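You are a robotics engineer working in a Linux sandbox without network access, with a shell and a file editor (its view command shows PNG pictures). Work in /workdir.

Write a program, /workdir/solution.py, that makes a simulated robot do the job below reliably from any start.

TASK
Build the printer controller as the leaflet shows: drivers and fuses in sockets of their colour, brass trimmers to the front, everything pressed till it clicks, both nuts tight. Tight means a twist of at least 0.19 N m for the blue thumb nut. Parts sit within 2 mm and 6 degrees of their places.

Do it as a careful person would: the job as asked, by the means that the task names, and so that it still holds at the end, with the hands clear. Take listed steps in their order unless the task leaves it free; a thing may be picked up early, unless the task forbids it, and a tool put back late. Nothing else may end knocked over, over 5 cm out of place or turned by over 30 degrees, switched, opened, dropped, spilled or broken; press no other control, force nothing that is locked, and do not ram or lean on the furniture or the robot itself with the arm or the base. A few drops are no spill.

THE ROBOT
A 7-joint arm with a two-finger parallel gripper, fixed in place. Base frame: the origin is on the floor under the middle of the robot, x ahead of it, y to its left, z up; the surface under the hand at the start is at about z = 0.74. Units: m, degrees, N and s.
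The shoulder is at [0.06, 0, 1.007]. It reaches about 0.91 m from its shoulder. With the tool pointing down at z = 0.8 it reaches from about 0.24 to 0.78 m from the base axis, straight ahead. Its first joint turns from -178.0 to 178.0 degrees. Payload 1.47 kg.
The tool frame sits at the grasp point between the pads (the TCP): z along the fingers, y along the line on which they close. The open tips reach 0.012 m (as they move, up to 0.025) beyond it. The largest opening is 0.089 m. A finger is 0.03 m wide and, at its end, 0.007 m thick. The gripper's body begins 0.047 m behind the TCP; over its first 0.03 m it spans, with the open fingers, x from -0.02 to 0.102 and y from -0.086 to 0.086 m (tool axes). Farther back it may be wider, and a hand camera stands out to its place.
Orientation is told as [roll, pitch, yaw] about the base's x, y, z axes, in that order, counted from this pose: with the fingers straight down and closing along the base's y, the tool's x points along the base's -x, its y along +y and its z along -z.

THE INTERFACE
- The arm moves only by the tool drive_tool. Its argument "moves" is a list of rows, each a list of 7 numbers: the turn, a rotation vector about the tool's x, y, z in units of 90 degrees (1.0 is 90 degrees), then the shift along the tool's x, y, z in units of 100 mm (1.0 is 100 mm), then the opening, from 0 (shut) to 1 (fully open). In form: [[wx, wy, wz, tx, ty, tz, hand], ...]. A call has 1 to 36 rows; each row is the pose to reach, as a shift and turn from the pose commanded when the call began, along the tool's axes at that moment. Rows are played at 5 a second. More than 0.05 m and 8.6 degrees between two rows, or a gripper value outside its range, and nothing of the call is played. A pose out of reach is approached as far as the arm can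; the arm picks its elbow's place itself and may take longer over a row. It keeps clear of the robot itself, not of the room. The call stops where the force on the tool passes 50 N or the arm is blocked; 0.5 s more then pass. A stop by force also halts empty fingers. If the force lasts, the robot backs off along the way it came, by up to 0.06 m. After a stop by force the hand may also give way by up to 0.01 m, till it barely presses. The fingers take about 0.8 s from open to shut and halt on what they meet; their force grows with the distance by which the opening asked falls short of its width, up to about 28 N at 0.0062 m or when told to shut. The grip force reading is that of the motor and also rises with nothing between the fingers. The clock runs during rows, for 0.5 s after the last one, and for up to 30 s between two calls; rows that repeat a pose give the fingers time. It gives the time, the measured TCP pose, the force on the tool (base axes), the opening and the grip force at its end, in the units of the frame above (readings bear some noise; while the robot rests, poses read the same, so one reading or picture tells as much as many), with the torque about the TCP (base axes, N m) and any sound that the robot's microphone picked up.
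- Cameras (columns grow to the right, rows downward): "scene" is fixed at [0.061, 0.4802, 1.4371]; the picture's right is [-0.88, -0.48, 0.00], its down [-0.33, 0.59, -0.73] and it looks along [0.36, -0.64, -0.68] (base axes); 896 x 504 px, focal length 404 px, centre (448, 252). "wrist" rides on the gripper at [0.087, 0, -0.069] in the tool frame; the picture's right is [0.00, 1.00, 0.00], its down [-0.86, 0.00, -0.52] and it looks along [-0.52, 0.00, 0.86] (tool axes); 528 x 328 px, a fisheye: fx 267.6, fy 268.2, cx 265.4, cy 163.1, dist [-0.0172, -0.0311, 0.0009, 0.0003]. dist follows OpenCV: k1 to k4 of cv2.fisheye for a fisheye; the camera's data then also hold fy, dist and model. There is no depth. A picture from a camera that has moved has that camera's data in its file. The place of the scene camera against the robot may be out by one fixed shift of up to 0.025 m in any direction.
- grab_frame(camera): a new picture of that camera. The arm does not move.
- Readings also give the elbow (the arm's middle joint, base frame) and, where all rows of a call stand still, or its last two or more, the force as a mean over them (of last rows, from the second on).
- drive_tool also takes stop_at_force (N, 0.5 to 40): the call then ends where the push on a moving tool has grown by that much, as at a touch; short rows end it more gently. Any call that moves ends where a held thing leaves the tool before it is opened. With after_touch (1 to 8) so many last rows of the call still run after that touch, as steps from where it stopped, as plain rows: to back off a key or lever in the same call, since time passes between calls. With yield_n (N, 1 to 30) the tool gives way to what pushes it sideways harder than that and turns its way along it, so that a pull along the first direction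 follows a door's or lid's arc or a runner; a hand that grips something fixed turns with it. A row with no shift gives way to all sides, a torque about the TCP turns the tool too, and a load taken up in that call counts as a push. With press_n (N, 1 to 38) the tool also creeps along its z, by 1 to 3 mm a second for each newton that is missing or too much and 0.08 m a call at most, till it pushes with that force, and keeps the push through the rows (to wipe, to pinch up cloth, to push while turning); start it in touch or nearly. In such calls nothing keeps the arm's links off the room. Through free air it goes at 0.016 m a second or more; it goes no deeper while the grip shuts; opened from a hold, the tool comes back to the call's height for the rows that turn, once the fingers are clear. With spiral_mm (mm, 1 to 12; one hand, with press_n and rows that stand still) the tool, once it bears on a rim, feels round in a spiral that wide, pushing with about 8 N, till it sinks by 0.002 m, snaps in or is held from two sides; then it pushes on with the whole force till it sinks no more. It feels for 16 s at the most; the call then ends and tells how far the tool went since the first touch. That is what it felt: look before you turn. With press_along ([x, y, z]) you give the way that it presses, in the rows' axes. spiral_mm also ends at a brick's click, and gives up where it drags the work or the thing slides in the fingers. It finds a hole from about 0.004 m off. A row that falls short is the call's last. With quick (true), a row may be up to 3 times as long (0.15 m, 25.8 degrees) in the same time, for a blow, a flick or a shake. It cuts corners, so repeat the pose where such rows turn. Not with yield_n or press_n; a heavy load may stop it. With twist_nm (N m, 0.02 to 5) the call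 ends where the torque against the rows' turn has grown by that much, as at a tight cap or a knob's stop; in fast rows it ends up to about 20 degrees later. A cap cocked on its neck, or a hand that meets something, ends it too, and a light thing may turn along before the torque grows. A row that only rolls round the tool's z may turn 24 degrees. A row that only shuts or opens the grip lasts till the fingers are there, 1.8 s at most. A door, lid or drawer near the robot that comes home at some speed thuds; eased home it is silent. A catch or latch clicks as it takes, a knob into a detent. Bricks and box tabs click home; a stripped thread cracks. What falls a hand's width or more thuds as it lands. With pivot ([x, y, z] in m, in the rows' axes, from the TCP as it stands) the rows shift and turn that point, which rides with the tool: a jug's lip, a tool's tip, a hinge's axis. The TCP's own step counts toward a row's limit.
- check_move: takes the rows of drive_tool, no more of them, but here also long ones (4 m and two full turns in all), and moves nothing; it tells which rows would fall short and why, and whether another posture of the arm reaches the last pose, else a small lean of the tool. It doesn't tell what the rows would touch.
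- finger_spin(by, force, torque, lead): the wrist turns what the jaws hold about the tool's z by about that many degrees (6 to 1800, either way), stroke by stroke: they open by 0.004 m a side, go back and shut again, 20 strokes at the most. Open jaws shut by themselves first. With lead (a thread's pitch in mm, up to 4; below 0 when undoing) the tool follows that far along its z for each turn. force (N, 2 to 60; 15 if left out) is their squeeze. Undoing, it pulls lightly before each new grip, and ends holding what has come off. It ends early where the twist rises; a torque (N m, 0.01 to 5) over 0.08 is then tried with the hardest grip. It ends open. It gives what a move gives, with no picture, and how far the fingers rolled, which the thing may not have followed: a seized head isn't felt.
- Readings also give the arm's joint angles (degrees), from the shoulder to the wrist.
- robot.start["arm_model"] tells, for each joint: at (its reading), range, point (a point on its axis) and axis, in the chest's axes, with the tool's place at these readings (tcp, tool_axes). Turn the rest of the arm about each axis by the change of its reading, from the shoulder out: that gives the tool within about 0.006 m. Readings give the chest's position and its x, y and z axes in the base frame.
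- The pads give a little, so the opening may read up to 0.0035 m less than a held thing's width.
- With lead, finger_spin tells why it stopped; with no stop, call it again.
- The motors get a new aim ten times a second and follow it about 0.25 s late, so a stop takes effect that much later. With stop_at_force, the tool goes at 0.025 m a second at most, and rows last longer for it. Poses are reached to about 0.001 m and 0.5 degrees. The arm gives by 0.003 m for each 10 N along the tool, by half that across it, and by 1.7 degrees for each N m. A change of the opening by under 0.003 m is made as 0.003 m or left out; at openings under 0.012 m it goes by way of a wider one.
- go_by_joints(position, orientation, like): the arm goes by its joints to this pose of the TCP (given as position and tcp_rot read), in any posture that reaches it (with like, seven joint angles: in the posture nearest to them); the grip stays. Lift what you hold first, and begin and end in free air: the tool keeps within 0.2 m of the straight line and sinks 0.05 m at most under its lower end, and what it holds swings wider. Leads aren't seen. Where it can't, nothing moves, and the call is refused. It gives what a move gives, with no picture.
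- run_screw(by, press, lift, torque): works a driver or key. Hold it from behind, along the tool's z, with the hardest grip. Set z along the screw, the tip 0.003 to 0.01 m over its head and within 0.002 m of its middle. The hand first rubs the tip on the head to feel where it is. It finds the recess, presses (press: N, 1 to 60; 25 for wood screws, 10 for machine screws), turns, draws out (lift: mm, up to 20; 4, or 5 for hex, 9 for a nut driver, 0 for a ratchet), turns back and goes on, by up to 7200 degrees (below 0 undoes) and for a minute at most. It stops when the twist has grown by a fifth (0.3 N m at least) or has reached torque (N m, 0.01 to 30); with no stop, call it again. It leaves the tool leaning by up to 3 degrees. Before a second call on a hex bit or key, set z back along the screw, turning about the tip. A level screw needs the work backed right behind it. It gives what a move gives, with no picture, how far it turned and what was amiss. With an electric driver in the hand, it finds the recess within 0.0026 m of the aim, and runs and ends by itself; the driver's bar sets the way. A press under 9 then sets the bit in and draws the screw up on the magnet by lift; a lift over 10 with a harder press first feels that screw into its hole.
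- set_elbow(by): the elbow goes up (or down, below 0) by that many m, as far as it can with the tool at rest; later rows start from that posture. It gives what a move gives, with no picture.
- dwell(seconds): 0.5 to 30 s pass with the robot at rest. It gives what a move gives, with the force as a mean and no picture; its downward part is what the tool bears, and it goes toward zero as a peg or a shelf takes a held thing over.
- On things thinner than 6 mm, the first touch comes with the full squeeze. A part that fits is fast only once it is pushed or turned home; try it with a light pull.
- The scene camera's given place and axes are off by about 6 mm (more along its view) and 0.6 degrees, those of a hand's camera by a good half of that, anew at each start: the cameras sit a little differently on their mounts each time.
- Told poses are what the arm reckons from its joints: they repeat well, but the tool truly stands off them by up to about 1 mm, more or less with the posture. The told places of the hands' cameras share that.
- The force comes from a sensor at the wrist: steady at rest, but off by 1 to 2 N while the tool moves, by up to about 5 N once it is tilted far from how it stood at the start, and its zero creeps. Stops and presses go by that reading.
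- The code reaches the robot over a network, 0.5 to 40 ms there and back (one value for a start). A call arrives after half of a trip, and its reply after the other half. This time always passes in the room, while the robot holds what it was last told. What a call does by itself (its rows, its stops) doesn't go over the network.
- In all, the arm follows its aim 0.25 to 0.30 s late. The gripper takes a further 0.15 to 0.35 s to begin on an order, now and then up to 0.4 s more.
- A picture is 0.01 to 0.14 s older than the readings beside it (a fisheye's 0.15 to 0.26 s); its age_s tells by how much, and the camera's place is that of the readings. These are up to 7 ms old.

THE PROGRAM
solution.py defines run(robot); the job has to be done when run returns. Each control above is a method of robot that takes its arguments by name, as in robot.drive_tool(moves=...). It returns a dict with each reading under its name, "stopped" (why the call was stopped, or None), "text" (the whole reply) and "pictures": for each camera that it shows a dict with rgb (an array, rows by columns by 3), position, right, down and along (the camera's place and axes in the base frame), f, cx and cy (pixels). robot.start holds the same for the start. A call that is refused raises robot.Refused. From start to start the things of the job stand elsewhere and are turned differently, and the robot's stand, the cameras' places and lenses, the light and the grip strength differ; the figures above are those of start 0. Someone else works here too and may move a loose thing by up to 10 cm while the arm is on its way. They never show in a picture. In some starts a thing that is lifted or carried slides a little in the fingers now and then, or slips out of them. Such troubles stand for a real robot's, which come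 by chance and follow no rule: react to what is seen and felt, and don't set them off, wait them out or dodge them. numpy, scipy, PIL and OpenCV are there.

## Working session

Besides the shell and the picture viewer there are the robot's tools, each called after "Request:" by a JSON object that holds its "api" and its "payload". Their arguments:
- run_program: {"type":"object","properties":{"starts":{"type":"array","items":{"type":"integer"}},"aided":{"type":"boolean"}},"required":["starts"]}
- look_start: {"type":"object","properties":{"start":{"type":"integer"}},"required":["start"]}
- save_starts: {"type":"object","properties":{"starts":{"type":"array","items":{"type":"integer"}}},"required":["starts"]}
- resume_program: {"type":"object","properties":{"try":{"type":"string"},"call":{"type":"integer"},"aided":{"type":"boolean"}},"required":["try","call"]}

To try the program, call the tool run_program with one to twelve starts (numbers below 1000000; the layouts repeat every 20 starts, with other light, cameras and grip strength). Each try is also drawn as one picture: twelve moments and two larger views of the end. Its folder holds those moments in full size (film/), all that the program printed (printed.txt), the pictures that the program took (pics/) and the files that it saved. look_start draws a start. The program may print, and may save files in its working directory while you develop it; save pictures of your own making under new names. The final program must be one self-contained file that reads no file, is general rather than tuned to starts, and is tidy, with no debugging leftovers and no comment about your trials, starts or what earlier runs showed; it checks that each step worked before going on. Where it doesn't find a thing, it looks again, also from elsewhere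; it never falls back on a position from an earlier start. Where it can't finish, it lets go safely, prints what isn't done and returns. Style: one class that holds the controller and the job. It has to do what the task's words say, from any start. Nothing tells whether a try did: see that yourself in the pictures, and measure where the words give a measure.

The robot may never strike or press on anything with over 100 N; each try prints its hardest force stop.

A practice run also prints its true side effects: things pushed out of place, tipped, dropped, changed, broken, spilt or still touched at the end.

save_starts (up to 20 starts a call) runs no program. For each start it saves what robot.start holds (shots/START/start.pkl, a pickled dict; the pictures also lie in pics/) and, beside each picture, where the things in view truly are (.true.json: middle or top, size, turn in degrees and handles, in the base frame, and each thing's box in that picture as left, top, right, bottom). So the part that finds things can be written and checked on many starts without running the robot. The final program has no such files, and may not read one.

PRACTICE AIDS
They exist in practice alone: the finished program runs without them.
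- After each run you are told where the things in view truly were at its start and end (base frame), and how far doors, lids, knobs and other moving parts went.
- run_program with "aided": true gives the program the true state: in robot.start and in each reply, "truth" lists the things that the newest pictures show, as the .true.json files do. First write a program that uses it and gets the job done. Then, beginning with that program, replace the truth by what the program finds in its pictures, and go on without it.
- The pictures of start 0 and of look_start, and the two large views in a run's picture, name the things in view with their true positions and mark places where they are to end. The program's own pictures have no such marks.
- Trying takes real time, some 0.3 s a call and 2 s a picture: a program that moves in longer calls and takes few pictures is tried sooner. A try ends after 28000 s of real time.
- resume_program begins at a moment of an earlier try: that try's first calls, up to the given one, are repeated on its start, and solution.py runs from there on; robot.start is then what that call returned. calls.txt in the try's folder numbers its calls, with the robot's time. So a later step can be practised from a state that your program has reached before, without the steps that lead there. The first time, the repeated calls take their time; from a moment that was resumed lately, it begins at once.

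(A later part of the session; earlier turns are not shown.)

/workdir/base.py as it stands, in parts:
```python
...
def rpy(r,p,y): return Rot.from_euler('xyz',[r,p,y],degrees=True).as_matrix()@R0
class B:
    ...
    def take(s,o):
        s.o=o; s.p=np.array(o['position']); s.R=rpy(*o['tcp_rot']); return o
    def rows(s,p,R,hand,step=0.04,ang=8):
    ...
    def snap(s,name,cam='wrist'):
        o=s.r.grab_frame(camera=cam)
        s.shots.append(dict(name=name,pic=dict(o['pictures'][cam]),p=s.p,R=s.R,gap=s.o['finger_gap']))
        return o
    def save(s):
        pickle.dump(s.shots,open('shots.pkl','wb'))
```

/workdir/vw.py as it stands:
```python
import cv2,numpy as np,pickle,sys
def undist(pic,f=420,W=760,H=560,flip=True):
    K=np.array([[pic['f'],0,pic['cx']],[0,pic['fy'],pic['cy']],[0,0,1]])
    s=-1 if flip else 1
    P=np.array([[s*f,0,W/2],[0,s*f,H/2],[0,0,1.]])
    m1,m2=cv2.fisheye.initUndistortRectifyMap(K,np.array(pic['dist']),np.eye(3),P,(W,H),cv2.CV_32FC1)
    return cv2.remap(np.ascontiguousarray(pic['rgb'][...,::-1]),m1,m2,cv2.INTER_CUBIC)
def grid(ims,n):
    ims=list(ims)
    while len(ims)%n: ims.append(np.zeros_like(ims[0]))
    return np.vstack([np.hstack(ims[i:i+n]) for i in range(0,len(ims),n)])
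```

Request:
{"api": "run_program", "payload": {"starts": [0]}}

```text
start 0: the program ran to its end; ended at 145 s after 135 calls; force stops 0; side effects: none; picture: runs/004_start0/film.png
truly, at the start (base frame, m): controller cover middle [0.545, 0.011, 0.756], turned -92.0 degrees; controller board middle [0.279, 0.102, 0.757], turned -88.0 degrees; red stepper driver middle [0.311, -0.287, 0.746], turned -70.0 degrees; green stepper driver middle [0.274, -0.049, 0.746], turned -100.0 degrees; purple stepper driver middle [0.239, -0.215, 0.746], turned 168.0 degrees; white stepper driver middle [0.336, -0.143, 0.746], turned -100.0 degrees; blue stepper driver middle [0.279, -0.13, 0.746], turned -49.0 degrees; small heat sink middle [0.49, -0.131, 0.746], turned 117.0 degrees; small heat sink middle [0.574, -0.206, 0.746], turned 21.0 degrees; small heat sink middle [0.484, 0.078, 0.746], turned -46.0 degrees; small heat sink middle [0.279, -0.083, 0.746], turned 38.0 degrees; small heat sink middle [0.365, 0.045, 0.746], turned -71.0 degrees; radio module middle [0.221, -0.07, 0.747], turned -20.0 degrees; red fuse middle [0.425, 0.18, 0.755], turned -90.0 degrees; yellow fuse middle [0.381, 0.18, 0.755], turned -90.0 degrees; green terminal block middle [0.444, 0.108, 0.747], turned 69.0 degrees
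truly, at the end (base frame, m): controller cover middle [0.545, 0.011, 0.756], turned -92.0 degrees; controller board middle [0.279, 0.102, 0.757], turned -88.0 degrees; red stepper driver middle [0.311, -0.287, 0.746], turned -70.0 degrees; green stepper driver middle [0.274, -0.049, 0.746], turned -100.0 degrees; purple stepper driver middle [0.239, -0.215, 0.746], turned 168.0 degrees; white stepper driver middle [0.336, -0.143, 0.746], turned -100.0 degrees; blue stepper driver middle [0.279, -0.13, 0.746], turned -49.0 degrees; small heat sink middle [0.49, -0.131, 0.746], turned 117.0 degrees; small heat sink middle [0.574, -0.206, 0.746], turned 21.0 degrees; small heat sink middle [0.484, 0.078, 0.746], turned -46.0 degrees; small heat sink middle [0.279, -0.083, 0.746], turned 38.0 degrees; small heat sink middle [0.365, 0.045, 0.746], turned -71.0 degrees; radio module middle [0.221, -0.07, 0.747], turned -20.0 degrees; red fuse middle [0.425, 0.18, 0.755], turned -90.0 degrees; yellow fuse middle [0.381, 0.18, 0.755], turned -90.0 degrees; green terminal block middle [0.444, 0.108, 0.747], turned 69.0 degrees
```

```bash
cd /workdir; cat >> vw.py <<'E'
def proj(pic,P):
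    P=np.atleast_2d(P)-pic['position']
    x,y,z=P@pic['right'],P@pic['down'],P@pic['along']
    r=np.hypot(x,y)+1e-12; th=np.arctan2(r,z); k=pic['dist']; t2=th*th
    d=th*(1+t2*(k[0]+t2*(k[1]+t2*(k[2]+t2*k[3]))))
    return np.stack([pic['cx']+pic['f']*d*x/r,pic['cy']+pic['fy']*d*y/r],-1)
def zoom(pic,target,half=0.025,N=360,gain=True):
    t=np.array(target,float); a=t-pic['position']; a/=np.linalg.norm(a)
    r=-pic['right']; r=r-a*(r@a); r/=np.linalg.norm(r); d=np.cross(a,r)
    g=np.linspace(-half,half,N); U,V=np.meshgrid(g,g)
    uv=proj(pic,(t+U[...,None]*r+V[...,None]*d).reshape(-1,3)).reshape(N,N,2).astype(np.float32)
    im=cv2.remap(np.ascontiguousarray(pic['rgb'][...,::-1]),uv[...,0],uv[...,1],cv2.INTER_CUBIC)
    if gain: im=np.clip(im*(225/max(np.percentile(im,99.5),60)),0,255).astype(np.uint8)
    return im
def ortho(pic,c,z,hx,hy,res=0.0002,yaw=0):
    # image up = +x (turned by yaw), right = -y
    a=np.radians(yaw); ex=np.array([np.cos(a),np.sin(a),0]); ey=np.array([-np.sin(a),np.cos(a),0])
    U,V=np.meshgrid(np.arange(-hy,hy,res),np.arange(-hx,hx,res))
    P=np.array([c[0],c[1],z])-U[...,None]*ey-V[...,None]*ex
    uv=proj(pic,P.reshape(-1,3)).reshape(*U.shape,2).astype(np.float32)
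    return cv2.remap(np.ascontiguousarray(pic['rgb'][...,::-1]),uv[...,0],uv[...,1],cv2.INTER_CUBIC)
def label(im,t):
    im=np.ascontiguousarray(im); cv2.putText(im,str(t),(4,16),0,0.5,(0,255,255),1); return im
E
python3 - <<'E'
from vw import *
sh=pickle.load(open('runs/004_start0/shots.pkl','rb'))
ims=[label(zoom(s['pic'],np.array(s['target'])-[0,0,.003],0.022 if s['name']!='fan' else 0.03,N=320),s['name']) for s in sh[:25]]
cv2.imwrite('v/a.png',grid(ims,5))
ims=[undist(s['pic'],f=420,W=640,H=480) for s in sh[25:]]
cv2.imwrite('v/b.png',grid(ims,3))
E
```

```text
(no output)
```

View /workdir/v/a.png

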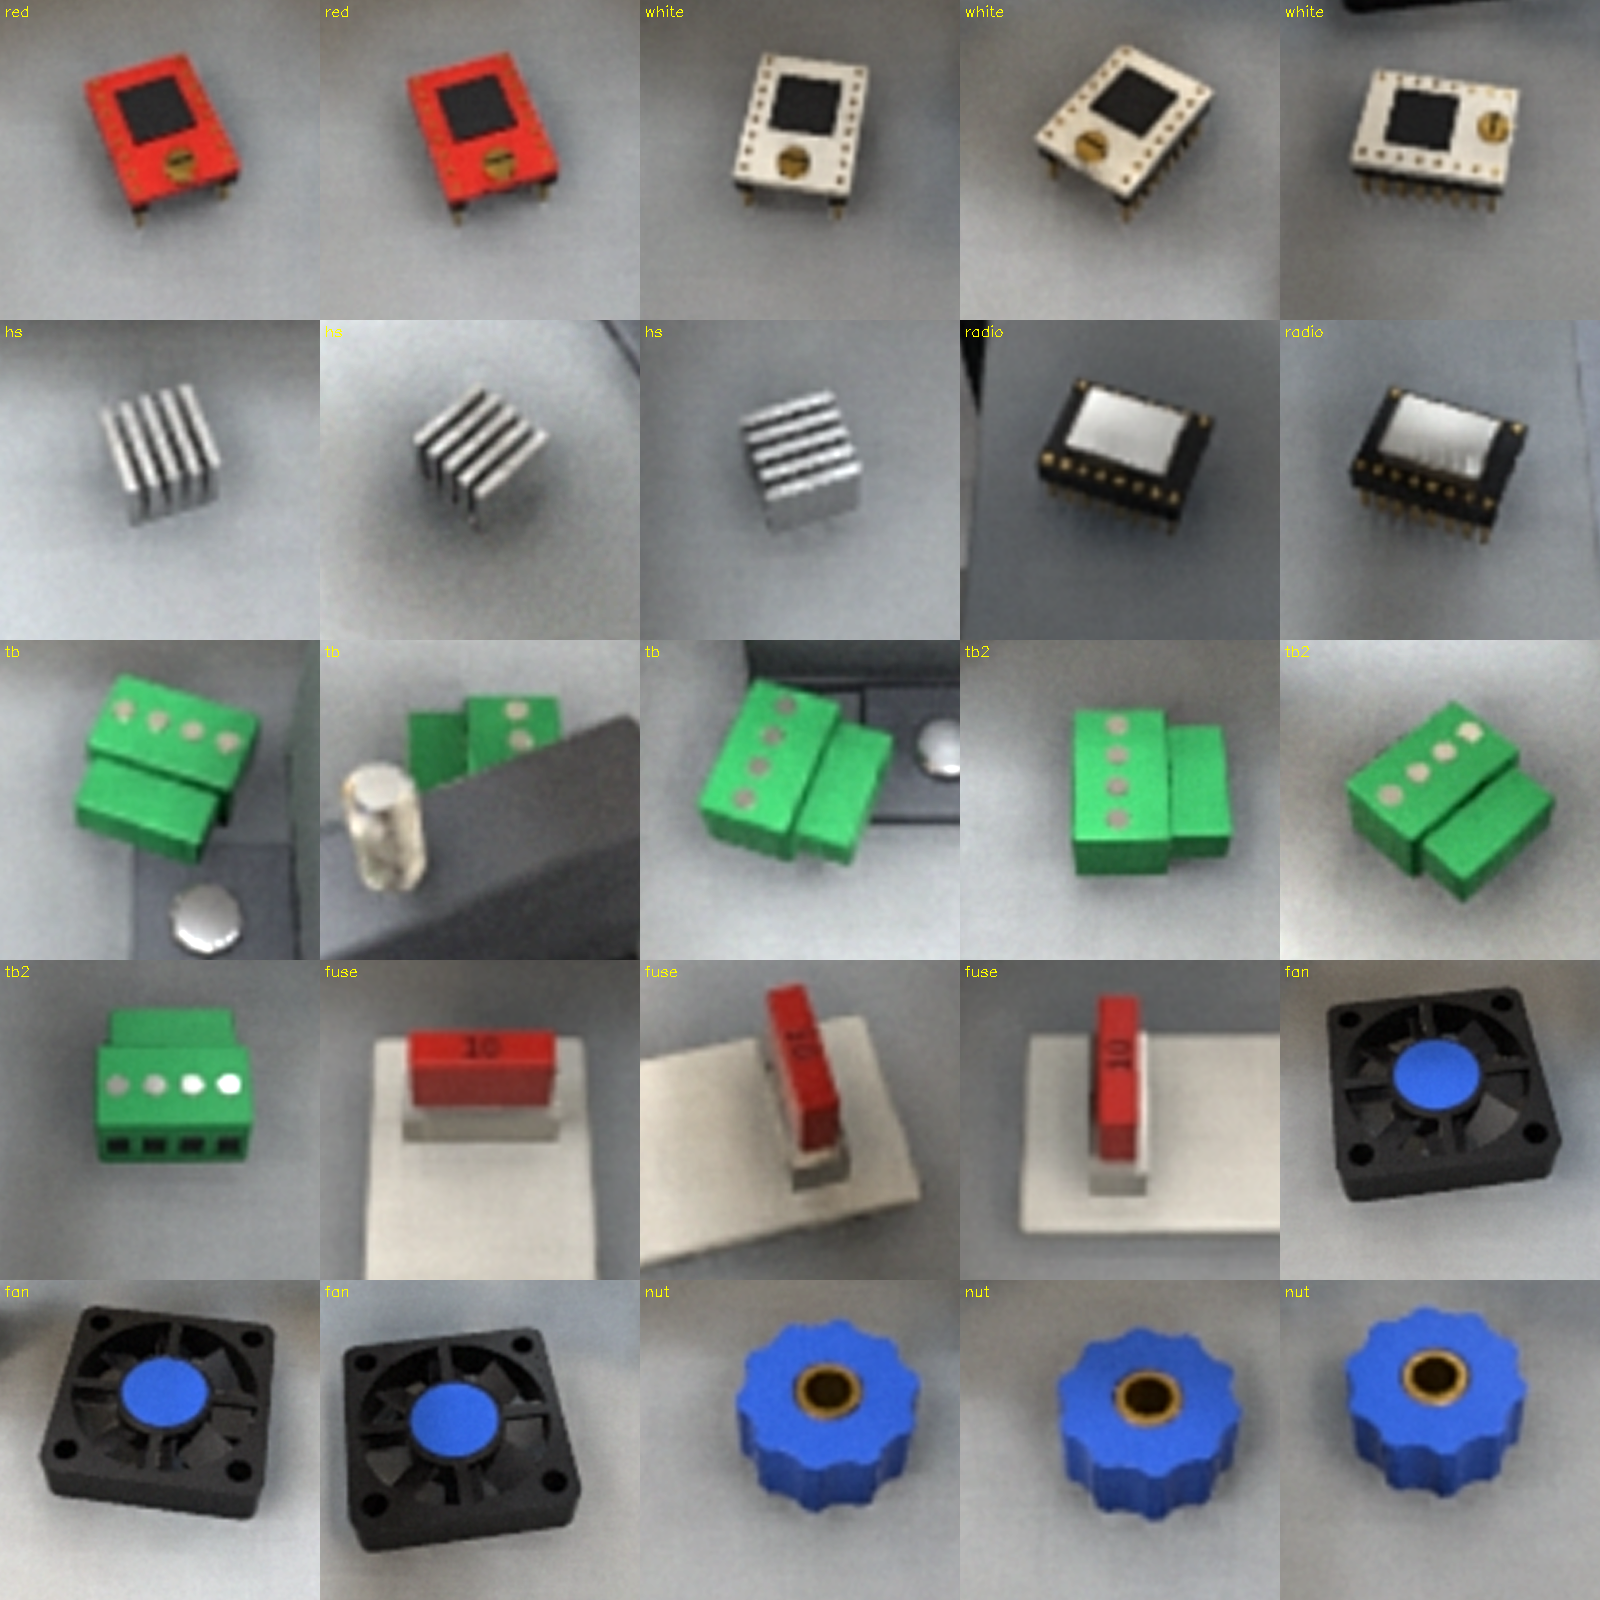

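View /workdir/v/b.png

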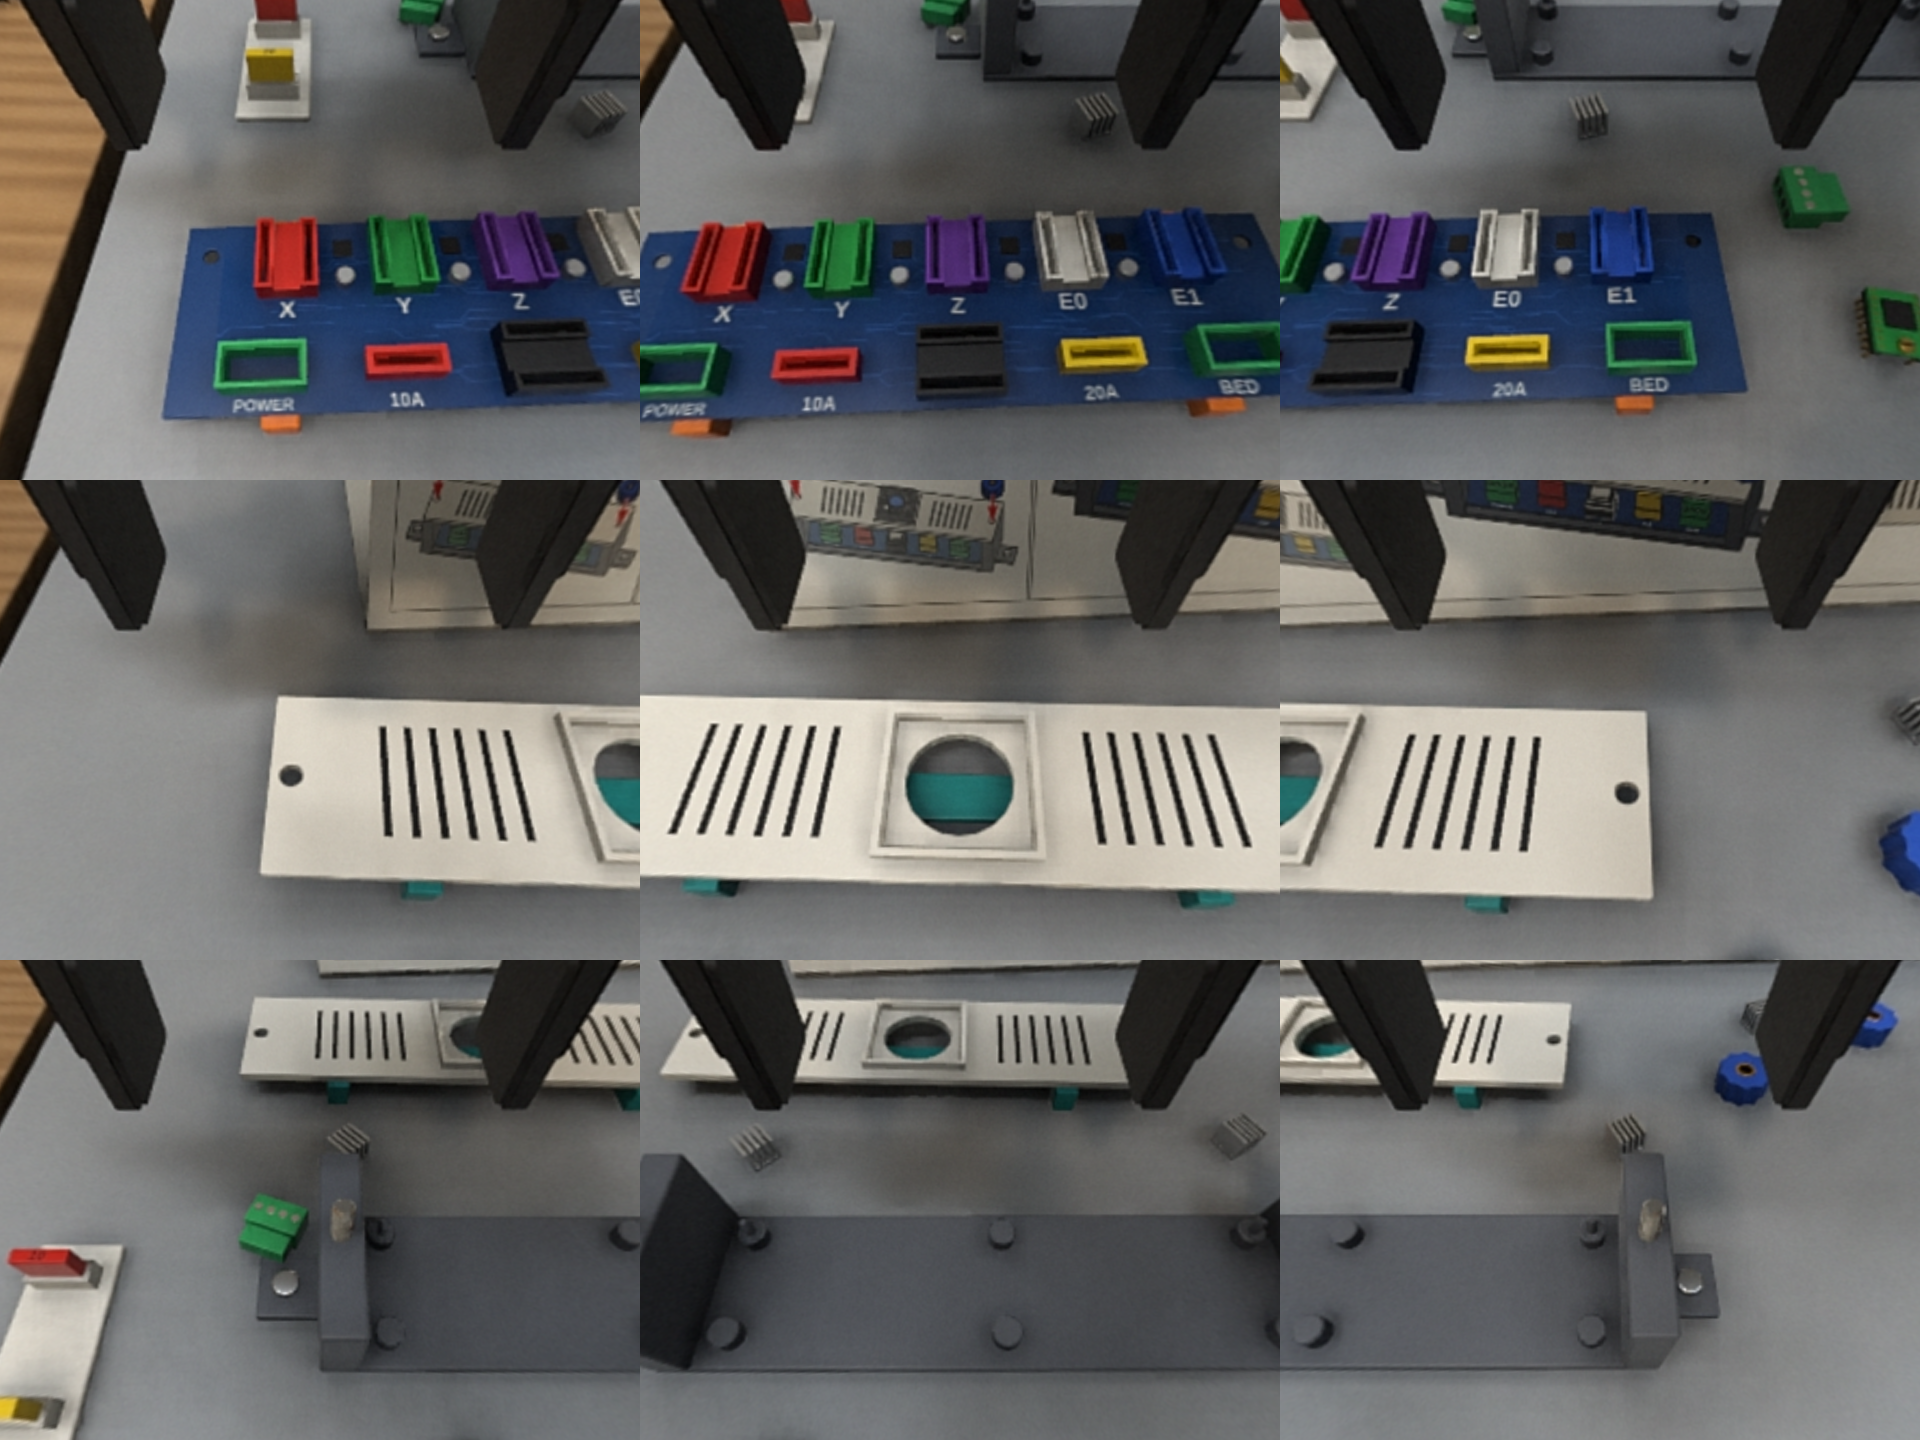

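```bash
cd /workdir; ls -la --time-style=full-iso runs/004_start0 | head; cat >> vw.py <<'E'
def gridlines(im,hx,hy,res,step=0.01):
    im=im.copy()
    for v in np.arange(-round(hy/step),round(hy/step)+1)*step:
        u=int(round((v+hy)/res)); cv2.line(im,(u,0),(u,8),(0,255,255),1); cv2.putText(im,str(round(v*1000)),(u-8,20),0,0.35,(0,255,255),1)
    for v in np.arange(-round(hx/step),round(hx/step)+1)*step:
        u=int(round((hx-v)/res)); cv2.line(im,(0,u),(8,u),(0,255,255),1); cv2.putText(im,str(round(v*1000)),(10,u+3),0,0.35,(0,255,255),1)
    return im
E
python3 - <<'E'
from vw import *
sh=pickle.load(open('runs/004_start0/shots.pkl','rb'))
r=0.000125
ims=[]
for z in (0.754,0.763):
    a=[ortho(sh[i]['pic'],[0.279,0.102],z,0.036,0.11,r,2) for i in (25,26,27)]
    W=a[0].shape[1]; im=a[1].copy(); im[:,:W//2-380]=a[0][:,:W//2-380]; im[:,W//2+380:]=a[2][:,W//2+380:]
    ims.append(gridlines(cv2.convertScaleAbs(im,alpha=1.5),0.036,0.11,r))
cv2.imwrite('v/a.png',np.vstack(ims))
for i in (25,26,27): print(sh[i]['pic']['position'],sh[i]['p'])
E
```

```text
total 18840
drwxr-xr-x 4 agent agent     4096 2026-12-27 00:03:52.455399255 +0000 .
drwxr-xr-x 5 agent agent     4096 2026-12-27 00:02:47.719396525 +0000 ..
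-rw-r--r-- 1 agent agent     2904 1970-01-01 00:00:00.000000000 +0000 calls.txt
drwxr-xr-x 2 agent agent     4096 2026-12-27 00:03:52.439399255 +0000 film
-rw-r--r-- 1 agent agent  1574936 1970-01-01 00:00:00.000000000 +0000 film.png
drwxr-xr-x 2 agent agent     4096 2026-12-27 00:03:47.191862308 +0000 pics
-rw-r--r-- 1 agent agent        0 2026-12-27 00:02:48.016782913 +0000 printed.txt
-rw-r--r-- 1 agent agent 17687662 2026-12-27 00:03:47.211399034 +0000 shots.pkl
-rw-r--r-- 1 agent agent     2638 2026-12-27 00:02:47.725048704 +0000 solution.py
[0.2337 0.1603 0.8707] [0.3197 0.1599 0.8009]
[0.2341 0.1008 0.8706] [0.3202 0.1004 0.8005]
[0.2339 0.0397 0.8709] [0.3195 0.04   0.8005]
```

View /workdir/v/a.png

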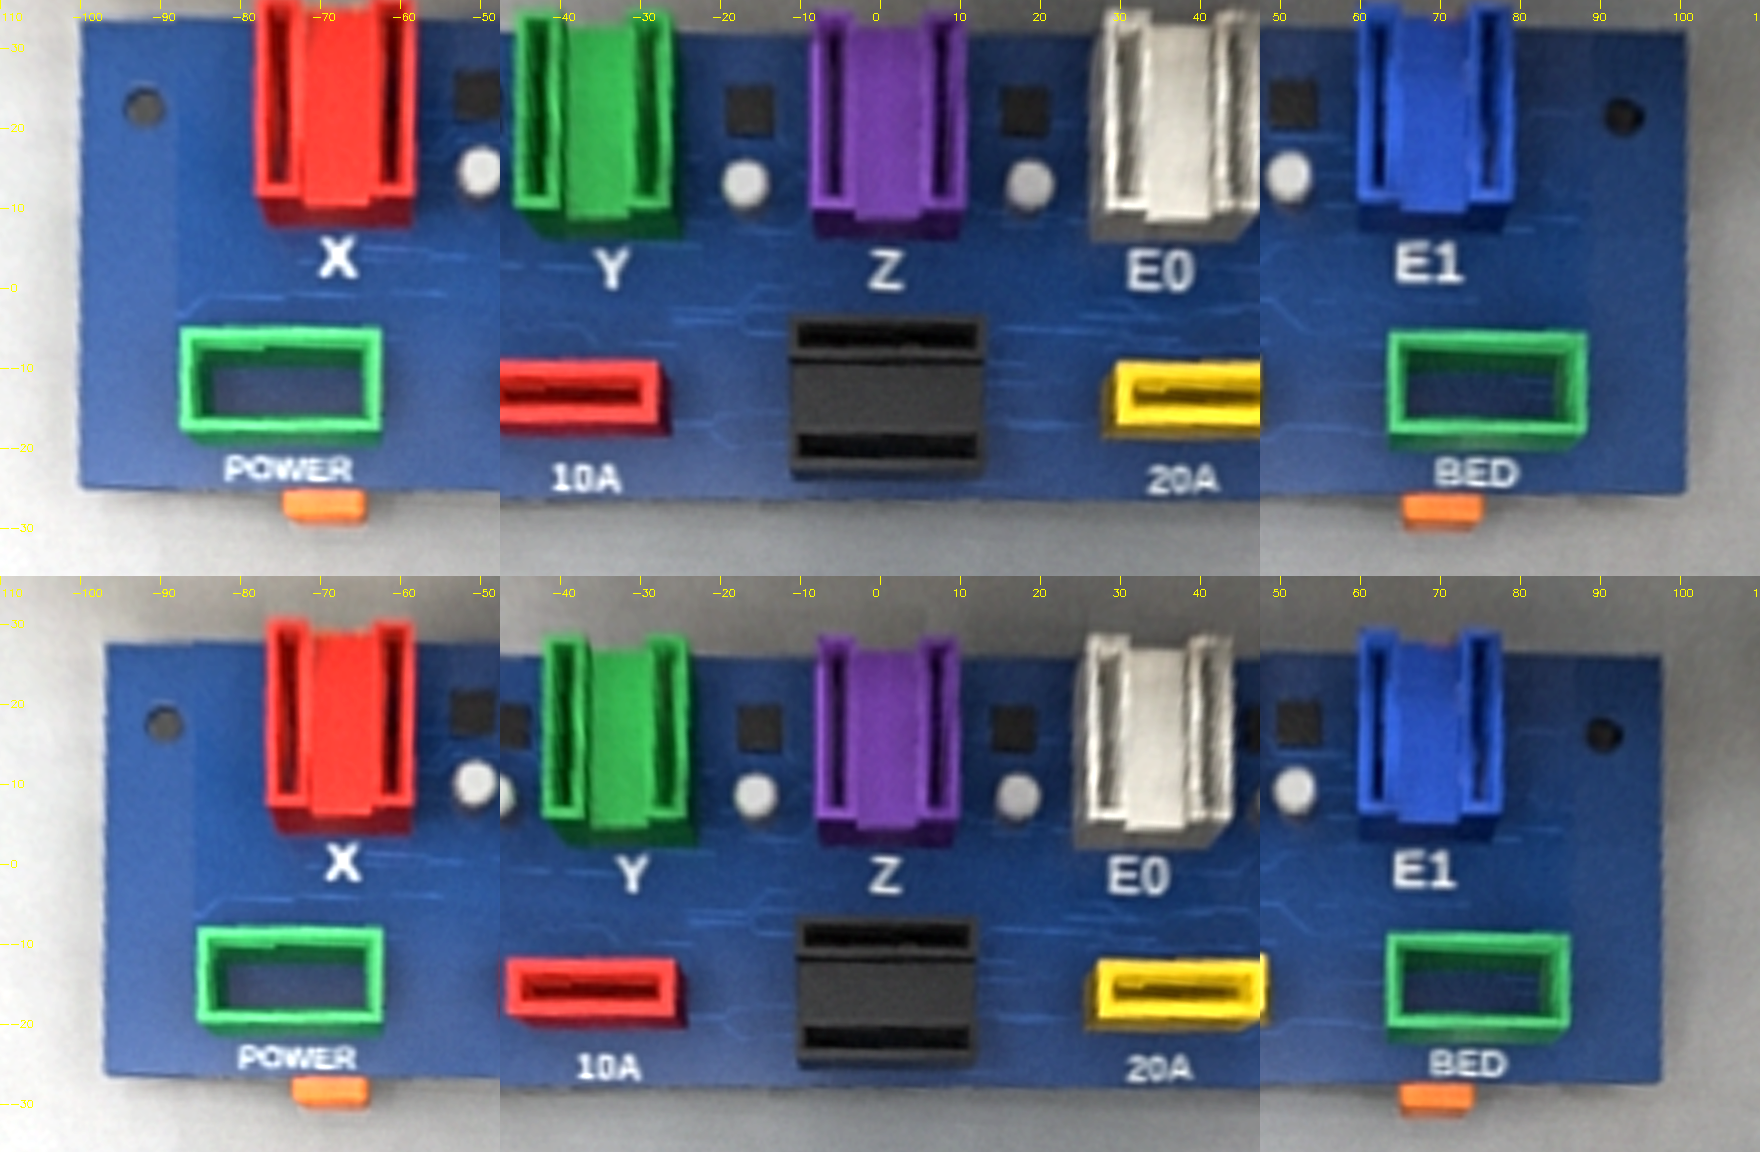

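```bash
cd /workdir; cat base.py > solution.py; cat >> solution.py <<'E'
def run(robot):
    b=B(robot); b.v=False
    cp=b.p.copy(); cR=b.R.copy()
    def go(p,R,hand=1.0,pr=False):
        nonlocal cp,cR
        d=cR.T@(np.array(p)-cp); w=Rot.from_matrix(cR.T@R).as_rotvec(degrees=True)
        n=max(1,int(np.ceil(max(np.linalg.norm(d)/0.04,np.linalg.norm(w)/8))))
        o=b.take(robot.drive_tool(moves=[[*(w*k/n/90),*(d*k/n*10),hand] for k in range(1,n+1)]))
        cp=np.array(p,float); cR=R
        def err(): return np.round((b.p-cp)*1000,1).tolist(),np.round(Rot.from_matrix(b.R@cR.T).as_rotvec(degrees=True),1).tolist()
        e=[err()]
        for i in range(3 if pr else 1):
            b.take(robot.dwell(seconds=0.5)); e.append(err())
        print(np.round(p,3),*e,b.o['finger_gap'],b.o['joint angles'][::2],b.o['stopped'])
    def look(name,target,R,d,hand=1.0,pr=False):
        go(np.array(target)-R@np.array(d),R,hand,pr)
        b.snap(name); b.shots[-1]['target']=target
    go([0.33,0.1,0.9],rpy(0,0,0),pr=True)
    for yaw in (0,-45,-90,-135,-180,-225,-270):
        look('board',[0.279,0.102,0.76],rpy(0,0,yaw),[0.03,0,0.075],pr=yaw>-100)
    for yaw in (-270,-180,-90):
        look('board',[0.279,0.102,0.76],rpy(0,0,yaw)@Rot.from_euler('y',25,degrees=True).as_matrix(),[0.0,0,0.09])
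    go([0.42,-0.03,0.9],rpy(0,0,-90))
    for y in (0.07,-0.03,-0.13):
        for yaw in (-90,-180,-260) if y!=-0.03 else (-260,-180,-90):
            look('base',[0.425,y,0.76],rpy(0,0,yaw),[0.04,0,0.085])
    for y in (-0.06,0.08):
        for yaw in (-260,-180,-90) if y<0 else (-90,-180,-260):
            look('cover',[0.545,y,0.76],rpy(0,0,yaw),[0.03,0,0.085])
    go([0.45,-0.3,0.9],rpy(0,0,-180))
    for h in (1,0.8,0.6,0.4,0.25,0.15,0.0):
        go([0.47,-0.35,0.83],rpy(0,0,-180),h); go([0.47,-0.35,0.83],rpy(0,0,-180),h); b.snap('fingers')
    # side views of the gripper
    for yaw,h in ((-180,0.0),(-180,1.0),(-90,1.0),(-90,0.2)):
        go([0.15,0.28,1.12],rpy(0,0,-180),h)
        go([0.15,0.28,1.12],rpy(0,0,yaw-25),h); b.snap('side','scene')
    b.save()
E
```

```text
(no output)
```

Request:
{"api": "run_program", "payload": {"starts": [0]}}

```text
start 0: the program ran to its end; ended at 149 s after 144 calls; force stops 0; side effects: none; picture: runs/005_start0/film.png
truly, at the start (base frame, m): controller cover middle [0.545, 0.011, 0.756], turned -92.0 degrees; controller board middle [0.279, 0.102, 0.757], turned -88.0 degrees; red stepper driver middle [0.311, -0.287, 0.746], turned -70.0 degrees; green stepper driver middle [0.274, -0.049, 0.746], turned -100.0 degrees; purple stepper driver middle [0.239, -0.215, 0.746], turned 168.0 degrees; white stepper driver middle [0.336, -0.143, 0.746], turned -100.0 degrees; blue stepper driver middle [0.279, -0.13, 0.746], turned -49.0 degrees; small heat sink middle [0.49, -0.131, 0.746], turned 117.0 degrees; small heat sink middle [0.574, -0.206, 0.746], turned 21.0 degrees; small heat sink middle [0.484, 0.078, 0.746], turned -46.0 degrees; small heat sink middle [0.279, -0.083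, 0.746], turned 38.0 degrees; small heat sink middle [0.365, 0.045, 0.746], turned -71.0 degrees; radio module middle [0.221, -0.07, 0.747], turned -20.0 degrees; red fuse middle [0.425, 0.18, 0.755], turned -90.0 degrees; yellow fuse middle [0.381, 0.18, 0.755], turned -90.0 degrees; green terminal block middle [0.444, 0.108, 0.747], turned 69.0 degrees
truly, at the end (base frame, m): controller cover middle [0.545, 0.011, 0.756], turned -92.0 degrees; controller board middle [0.279, 0.102, 0.757], turned -88.0 degrees; red stepper driver middle [0.311, -0.287, 0.746], turned -70.0 degrees; green stepper driver middle [0.274, -0.049, 0.746], turned -100.0 degrees; purple stepper driver middle [0.239, -0.215, 0.746], turned 168.0 degrees; white stepper driver middle [0.336, -0.143, 0.746], turned -100.0 degrees; blue stepper driver middle [0.279, -0.13, 0.746], turned -49.0 degrees; small heat sink middle [0.49, -0.131, 0.746], turned 117.0 degrees; small heat sink middle [0.574, -0.206, 0.746], turned 21.0 degrees; small heat sink middle [0.484, 0.078, 0.746], turned -46.0 degrees; small heat sink middle [0.279, -0.083, 0.746], turned 38.0 degrees; small heat sink middle [0.365, 0.045, 0.746], turned -71.0 degrees; radio module middle [0.221, -0.07, 0.747], turned -20.0 degrees; red fuse middle [0.425, 0.18, 0.755], turned -90.0 degrees; yellow fuse middle [0.381, 0.18, 0.755], turned -90.0 degrees; green terminal block middle [0.444, 0.108, 0.747], turned 69.0 degrees
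5]) 0.0528 [40.9, -45.6, -67.3, 175.4] None
[ 0.47 -0.35  0.83] ([-157.7, 365.8, 32.8], [21.2, -18.7, -123.5]) ([-157.7, 365.8, 32.8], [21.2, -18.7, -123.5]) 0.036 [40.9, -45.6, -67.3, 175.4] None
[ 0.47 -0.35  0.83] ([-157.7, 365.8, 32.8], [21.2, -18.7, -123.5]) ([-157.7, 365.8, 32.8], [21.2, -18.7, -123.5]) 0.036 [40.9, -45.6, -67.3, 175.4] None
[ 0.47 -0.35  0.83] ([-157.7, 365.8, 32.8], [21.2, -18.7, -123.5]) ([-157.7, 365.8, 32.8], [21.2, -18.7, -123.5]) 0.0221 [40.9, -45.6, -67.3, 175.4] None
[ 0.47 -0.35  0.83] ([-157.7, 365.8, 32.8], [21.2, -18.7, -123.5]) ([-157.7, 365.8, 32.8], [21.2, -18.7, -123.5]) 0.0221 [40.9, -45.6, -67.3, 175.4] None
[ 0.47 -0.35  0.83] ([-157.7, 365.8, 32.8], [21.2, -18.7, -123.5]) ([-157.7, 365.8, 32.8], [21.2, -18.7, -123.5]) 0.0129 [40.9, -45.6, -67.3, 175.4] None
[ 0.47 -0.35  0.83] ([-157.7, 365.8, 32.8], [21.2, -18.7, -123.5]) ([-157.7, 365.8, 32.8], [21.2, -18.7, -123.5]) 0.0129 [40.9, -45.6, -67.3, 175.4] None
[ 0.47 -0.35  0.83] ([-157.7, 365.8, 32.8], [21.2, -18.7, -123.5]) ([-157.7, 365.8, 32.8], [21.2, -18.7, -123.5]) 0.0 [40.9, -45.6, -67.3, 175.4] None
[ 0.47 -0.35  0.83] ([-157.7, 365.8, 32.8], [21.2, -18.7, -123.5]) ([-157.7, 365.8, 32.8], [21.2, -18.7, -123.5]) 0.0 [40.9, -45.6, -67.3, 175.4] None
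[0.15 0.28 1.12] ([546.4, -308.7, 132.0], [21.2, -18.7, -123.5]) ([546.4, -308.8, 132.1], [21.2, -18.7, -123.5]) 0.0 [167.2, -118.1, -56.0, 131.4] None
[0.15 0.28 1.12] ([545.4, -309.0, 131.9], [21.0, -19.0, -123.2]) ([545.5, -309.0, 132.0], [21.1, -18.9, -123.2]) 0.0 [164.2, -119.4, -52.3, 157.2] None
[0.15 0.28 1.12] ([546.3, -309.4, 131.9], [21.4, -18.6, -123.4]) ([546.3, -309.1, 131.9], [21.3, -18.6, -123.5]) 0.0888 [164.7, -118.3, -53.7, 132.3] None
[0.15 0.28 1.12] ([546.1, -308.9, 131.7], [21.1, -19.0, -123.4]) ([546.3, -308.9, 131.6], [21.0, -19.1, -123.3]) 0.0888 [164.5, -119.3, -52.9, 157.3] None
[0.15 0.28 1.12] ([546.1, -308.8, 132.0], [21.1, -18.9, -123.2]) ([546.2, -309.1, 131.8], [21.2, -18.8, -123.3]) 0.0888 [164.0, -116.9, -54.6, 132.7] None
[0.15 0.28 1.12] ([546.1, -308.4, 132.0], [21.2, -18.7, -123.3]) ([546.1, -308.7, 132.1], [21.2, -18.7, -123.3]) 0.0888 [164.3, -113.5, -58.0, 67.7] None
[0.15 0.28 1.12] ([545.8, -308.7, 131.9], [21.1, -18.7, -123.3]) ([545.7, -308.9, 132.4], [21.2, -18.8, -123.2]) 0.0172 [164.4, -115.6, -56.1, 132.5] None
[0.15 0.28 1.12] ([545.7, -308.8, 131.9], [21.4, -18.5, -123.3]) ([545.7, -308.8, 132.0], [21.3, -18.5, -123.5]) 0.0172 [163.6, -111.8, -59.0, 68.2] None
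```

```bash
cd /workdir; head -16 runs/005_start0/printed.txt | cut -c1-330
```

```text
[0.33 0.1  0.9 ] ([-0.3, -0.3, 0.6], [-0.1, 0.1, 0.0]) ([-0.5, -0.3, 0.4], [0.0, 0.0, 0.0]) ([-0.5, -0.3, 0.4], [0.0, 0.0, 0.0]) ([-0.5, -0.3, 0.4], [0.0, 0.0, 0.0]) 0.0888 [72.6, -49.1, -38.1, -127.6] None
[0.309 0.102 0.835] ([-0.5, -0.4, 0.2], [-0.1, 0.1, 0.0]) ([-0.4, -0.2, 0.4], [0.0, 0.0, 0.0]) ([-0.4, -0.3, 0.4], [0.0, 0.0, 0.0]) ([-0.4, -0.3, 0.4], [0.0, 0.0, 0.0]) 0.0888 [72.7, -56.4, -45.4, -124.0] None
[0.3   0.081 0.835] ([-0.1, -0.5, 0.2], [0.0, 0.0, 0.1]) ([-0.1, -0.4, 0.2], [0.0, 0.0, 0.0]) ([-0.1, -0.4, 0.2], [0.0, 0.0, 0.0]) ([-0.1, -0.4, 0.2], [0.0, 0.0, 0.0]) 0.0888 [59.9, -48.2, -40.1, -87.1] None
[0.279 0.072 0.835] ([0.4, -0.2, -0.3], [-0.1, -0.2, 0.0]) ([0.7, -0.2, -0.1], [-0.1, -0.2, 0.1]) ([0.7, -0.1, -0.1], [-0.1, -0.2, 0.2]) ([0.7, -0.1, -0.1], [-0.1, -0.2, 0.1]) 0.0888 [48.0, -37.2, -33.4, -48.1] None
[0.258 0.081 0.835] ([-0.3, 0.1, 0.3], [-0.1, -0.2, -0.1]) ([0.0, 0.2, 0.4], [0.0, -0.1, -0.0]) 0.0888 [40.7, -24.6, -23.3, -6.4] None
[0.249 0.102 0.835] ([0.3, -0.1, -0.2], [0.0, 0.1, -0.1]) ([0.3, -0.3, 0.0], [0.1, 0.2, -0.0]) 0.0888 [36.3, -11.1, -10.1, 35.1] None
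[0.258 0.123 0.835] ([0.6, -0.2, 0.3], [0.1, 0.1, 0.1]) ([-0.2, 0.2, 0.0], [-0.0, 0.1, 0.1]) 0.0888 [31.9, 0.1, 0.2, 76.7] None
[0.279 0.132 0.835] ([-0.3, 0.4, -0.1], [0.0, 0.2, -0.2]) ([-0.3, 0.3, -0.1], [-0.0, 0.2, -0.0]) 0.0888 [22.1, 10.7, 8.4, 115.1] None
[0.279 0.14  0.842] ([0.1, 0.1, 0.5], [0.2, -0.2, -0.2]) ([0.0, 0.1, 0.4], [0.2, -0.1, -0.2]) 0.0888 [15.2, 31.2, -10.3, 140.9] None
[0.241 0.102 0.842] ([6.1, 7.4, 0.5], [-0.1, 0.0, -13.8]) ([6.3, 7.0, 0.6], [-0.1, 0.0, -13.8]) 0.0888 [110.8, -63.5, -88.5, 112.4] None
[0.279 0.064 0.842] ([-31.1, 45.4, 1.5], [-0.3, -0.1, -103.1]) ([-31.1, 45.4, 1.4], [-0.4, -0.0, -103.1]) 0.0888 [110.7, -63.3, -88.3, 111.4] None
[ 0.42 -0.03  0.9 ] ([-179.6, 132.1, -52.6], [16.0, -21.1, -101.5]) ([-179.5, 132.1, -52.6], [16.0, -21.1, -101.5]) 0.0888 [108.7, -59.4, -82.6, 110.6] None
[0.425 0.03  0.845] ([-111.2, 49.4, -24.8], [15.8, -21.1, -101.5]) ([-111.2, 49.6, -24.7], [16.0, -21.1, -101.5]) 0.0888 [86.9, -77.2, -101.6, 91.1] None
[0.385 0.07  0.845] ([-26.1, 41.1, -8.9], [15.9, -20.8, -101.6]) ([-26.2, 41.1, -8.9], [16.0, -20.8, -101.4]) 0.0888 [8.3, 17.9, -23.8, 150.4] None
[0.418 0.109 0.845] ([-34.2, -35.1, 5.1], [14.2, -21.6, -94.4]) ([-34.1, -35.1, 5.2], [14.1, -21.7, -94.3]) 0.0888 [-19.9, 50.2, 31.7, 175.9] None
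[0.418 0.009 0.845] ([-39.2, 65.3, 3.0], [14.1, -21.7, -94.3]) ([-39.2, 65.3, 2.9], [14.1, -21.7, -94.4]) 0.0888 [-18.7, 50.2, 32.4, 176.1] None
```

```bash
cd /workdir; cat > base.py <<'E'
import numpy as np, pickle, time
from scipy.spatial.transform import Rotation as Rot
R0=np.diag([-1.,1,-1])
def rpy(r,p,y): return Rot.from_euler('xyz',[r,p,y],degrees=True).as_matrix()@R0
def Ry(a): return Rot.from_euler('y',a,degrees=True).as_matrix()
class B:
    def __init__(s,robot):
        s.r=robot; s.take(robot.start); s.hand=1.0; s.shots=[]; s.cp=s.p.copy(); s.cR=s.R.copy(); s.v=False
    def take(s,o):
        s.o=o; s.p=np.array(o['position']); s.R=rpy(*o['tcp_rot']); return o
    def sync(s): s.cp=s.p.copy(); s.cR=s.R.copy()
    def rows(s,p,R,hand,step=0.04,ang=8):
        d=s.cR.T@(np.array(p)-s.cp); w=Rot.from_matrix(s.cR.T@R).as_rotvec(degrees=True)
        n=max(1,int(np.ceil(max(np.linalg.norm(d)/step,np.linalg.norm(w)/ang))))
        return [[*(w*k/n/90),*(d*k/n*10),hand] for k in range(1,n+1)]
    def go(s,p=None,R=None,hand=None,step=0.04,hold=0,v=False,**kw):
        R=s.cR if R is None else R
        p=s.cp if p is None else p
        if hand is not None: s.hand=hand
        rows=s.rows(p,R,s.hand,step); rows+=[rows[-1]]*hold
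        o=s.take(s.r.drive_tool(moves=[[float(x) for x in r] for r in rows],**kw))
        s.cp=np.array(p,float); s.cR=R
        if o['stopped'] or kw.get('press_n') or np.linalg.norm(s.p-s.cp)>0.006: 
            s.sync(); v=True
        if s.v or v: s.show(p)
        return o
    def show(s,tag=''):
        o=s.o; extra=[l for l in o['text'].split('\n') if l.split(':')[0] not in ('clock','position','tcp_rot','ft_force','torque','finger_gap','grasp_force','joint angles','elbow','chest position','chest axes',"joints allow a turn about the tool's z of")]
        print(np.round(tag,4) if not isinstance(tag,str) else tag,'->',o['position'],o['tcp_rot'],'F',o['ft_force'],'T',o['torque'],'gap',o['finger_gap'],o['grasp_force'],'t',o['clock'],*extra)
    def snap(s,name,cam='wrist',**kw):
        s.take(s.r.dwell(seconds=0.8))
        o=s.r.grab_frame(camera=cam)
        s.shots.append(dict(name=name,pic=dict(o['pictures'][cam]),p=s.p,R=s.R,gap=s.o['finger_gap'],q=s.o['joint angles'],**kw))
        return o
    def save(s):
        pickle.dump(s.shots,open('shots.pkl','wb'))
E
cat base.py > solution.py; cat >> solution.py <<'E'
def run(robot):
    b=B(robot)
    def look(name,target,R,d):
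        b.go(np.array(target)-R@np.array(d),R); b.snap(name,target=target)
    b.go([0.42,-0.03,0.9],rpy(0,0,-90))
    for y in (0.07,-0.03,-0.13):
        for yaw in (-90,-180,-260) if y!=-0.03 else (-260,-180,-90):
            look('base',[0.425,y,0.76],rpy(0,0,yaw),[0.04,0,0.085])
    for y in (-0.06,0.08):
        for yaw in (-260,-180,-90) if y<0 else (-90,-180,-260):
            look('cover',[0.545,y,0.76],rpy(0,0,yaw),[0.03,0,0.085])
    b.go([0.45,-0.3,0.9],rpy(0,0,-180))
    for h in (1,0.8,0.6,0.4,0.25,0.15,0.0):
        b.go([0.47,-0.35,0.83],rpy(0,0,-180),h,hold=4); b.snap('fingers')
    b.go([0.4,0,1.0],rpy(0,0,-180))
    for yaw,h in ((-180,0.0),(-180,1.0),(-90,1.0),(-90,0.2)):
        b.go([0.2,0.25,1.15],rpy(0,0,yaw-29),h,hold=4); b.snap('side','scene')
    b.go([0.4,0,0.9],rpy(0,0,-180),1)
    for p,R in (([0.221,-0.07,0.76],rpy(0,0,-180)),([0.221,-0.07,0.76],rpy(0,0,-90)),([0.19,0,0.76],rpy(0,0,-180)),([0.241,0.102,0.842],rpy(0,0,-180)@Ry(25)),([0.4,0,0.76],rpy(0,0,-10)),([0.85,0,0.76],rpy(0,0,-180))):
        t=time.time(); o=robot.check_move(moves=b.rows(p,R,1.0)); print(p,time.time()-t,{k:v for k,v in o.items() if k!='pictures'})
    o=b.take(robot.go_by_joints(position=[0.4,0.1,0.9],orientation=[0,0,30])); print(o)
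    b.save()
E
```

```text
(no output)
```

Request:
{"api": "run_program", "payload": {"starts": [0]}}

```text
start 0: the program ran to its end; ended at 111 s after 89 calls; force stops 0; side effects: none; picture: runs/006_start0/film.png
truly, at the start (base frame, m): controller cover middle [0.545, 0.011, 0.756], turned -92.0 degrees; controller board middle [0.279, 0.102, 0.757], turned -88.0 degrees; red stepper driver middle [0.311, -0.287, 0.746], turned -70.0 degrees; green stepper driver middle [0.274, -0.049, 0.746], turned -100.0 degrees; purple stepper driver middle [0.239, -0.215, 0.746], turned 168.0 degrees; white stepper driver middle [0.336, -0.143, 0.746], turned -100.0 degrees; blue stepper driver middle [0.279, -0.13, 0.746], turned -49.0 degrees; small heat sink middle [0.49, -0.131, 0.746], turned 117.0 degrees; small heat sink middle [0.574, -0.206, 0.746], turned 21.0 degrees; small heat sink middle [0.484, 0.078, 0.746], turned -46.0 degrees; small heat sink middle [0.279, -0.083, 0.746], turned 38.0 degrees; small heat sink middle [0.365, 0.045, 0.746], turned -71.0 degrees; radio module middle [0.221, -0.07, 0.747], turned -20.0 degrees; red fuse middle [0.425, 0.18, 0.755], turned -90.0 degrees; yellow fuse middle [0.381, 0.18, 0.755], turned -90.0 degrees; green terminal block middle [0.444, 0.108, 0.747], turned 69.0 degrees
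truly, at the end (base frame, m): controller cover middle [0.545, 0.011, 0.756], turned -92.0 degrees; controller board middle [0.279, 0.102, 0.757], turned -88.0 degrees; red stepper driver middle [0.311, -0.287, 0.746], turned -70.0 degrees; green stepper driver middle [0.274, -0.049, 0.746], turned -100.0 degrees; purple stepper driver middle [0.239, -0.215, 0.746], turned 168.0 degrees; white stepper driver middle [0.336, -0.143, 0.746], turned -100.0 degrees; blue stepper driver middle [0.279, -0.13, 0.746], turned -49.0 degrees; small heat sink middle [0.49, -0.131, 0.746], turned 117.0 degrees; small heat sink middle [0.574, -0.206, 0.746], turned 21.0 degrees; small heat sink middle [0.484, 0.078, 0.746], turned -46.0 degrees; small heat sink middle [0.279, -0.083, 0.746], turned 38.0 degrees; small heat sink middle [0.365, 0.045, 0.746], turned -71.0 degrees; radio module middle [0.221, -0.07, 0.747], turned -20.0 degrees; red fuse middle [0.425, 0.18, 0.755], turned -90.0 degrees; yellow fuse middle [0.381, 0.18, 0.755], turned -90.0 degrees; green terminal block middle [0.444, 0.108, 0.747], turned 69.0 degrees
aches the last pose)"}
[0.221, -0.07, 0.76] 0.18769454956054688 {'stopped': None, 'text': "would fall short: row 12 (row 12: the arm would meet the robot's body; short by 0.009 m and 3.0 degrees; another posture of the arm reaches the last pose)", 'would fall short': "row 12 (row 12: the arm would meet the robot's body; short by 0.009 m and 3.0 degrees; another posture of the arm reaches the last pose)"}
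[0.19, 0, 0.76] 0.14450502395629883 {'stopped': None, 'text': 'would fall short: row 6, 7 (row 6: joint 4 at its end (1 is at the shoulder); short by 0.018 m and 0.0 degrees; another posture of the arm reaches the last pose)', 'would fall short': 'row 6, 7 (row 6: joint 4 at its end (1 is at the shoulder); short by 0.018 m and 0.0 degrees; another posture of the arm reaches the last pose)'}
[0.241, 0.102, 0.842] 0.1360323429107666 {'stopped': None, 'text': 'would fall short: row 4, 5 (row 4: joint 4 at its end (1 is at the shoulder); short by 0.005 m and 1.0 degrees; another posture of the arm reaches the last pose)', 'would fall short': 'row 4, 5 (row 4: joint 4 at its end (1 is at the shoulder); short by 0.005 m and 1.0 degrees; another posture of the arm reaches the last pose)'}
[0.4, 0, 0.76] 0.058310508728027344 {'stopped': None, 'text': 'every row is in reach', 'every row is in reach': ''}
[0.85, 0, 0.76] 0.3162086009979248 {'stopped': None, 'text': 'would fall short: row 11, 12 (row 11: the arm is stretched; short by 0.03 m and 0.0 degrees; no clear posture reaches the last pose from here)', 'would fall short': 'row 11, 12 (row 11: the arm is stretched; short by 0.03 m and 0.0 degrees; no clear posture reaches the last pose from here)'}
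{'stopped': None, 'text': 'clock: 110.8\nposition: [0.4001, 0.1004, 0.9003]\ntcp_rot: [-0.1, -0.1, 29.9]\nft_force: [0.8, 0.2, -0.4]\ntorque: [-0.03, 0.09, 0.01]\nfinger_gap: 0.0888\ngrasp_force: 0.2\njoint angles: [-45.3, -33.2, 58.4, 144.5, 33.0, 59.0, 140.0]\nelbow: [-0.0049, 0.1289, 1.2669]\nchest position: [0.0002, 0.0, 1.0072]\nchest axes: [[1.0, 0.0, -0.0001], [0.0, 1.0, 0.0], [0.0001, 0.0, 1.0]]', 'clock': 110.8, 'position': [0.4001, 0.1004, 0.9003], 'tcp_rot': [-0.1, -0.1, 29.9], 'ft_force': [0.8, 0.2, -0.4], 'torque': [-0.03, 0.09, 0.01], 'finger_gap': 0.0888, 'grasp_force': 0.2, 'joint angles': [-45.3, -33.2, 58.4, 144.5, 33.0, 59.0, 140.0], 'elbow': [-0.0049, 0.1289, 1.2669], 'chest position': [0.0002, 0.0, 1.0072], 'chest axes': [[1.0, 0.0, -0.0001], [0.0, 1.0, 0.0], [0.0001, 0.0, 1.0]], 'pictures': {}}
```

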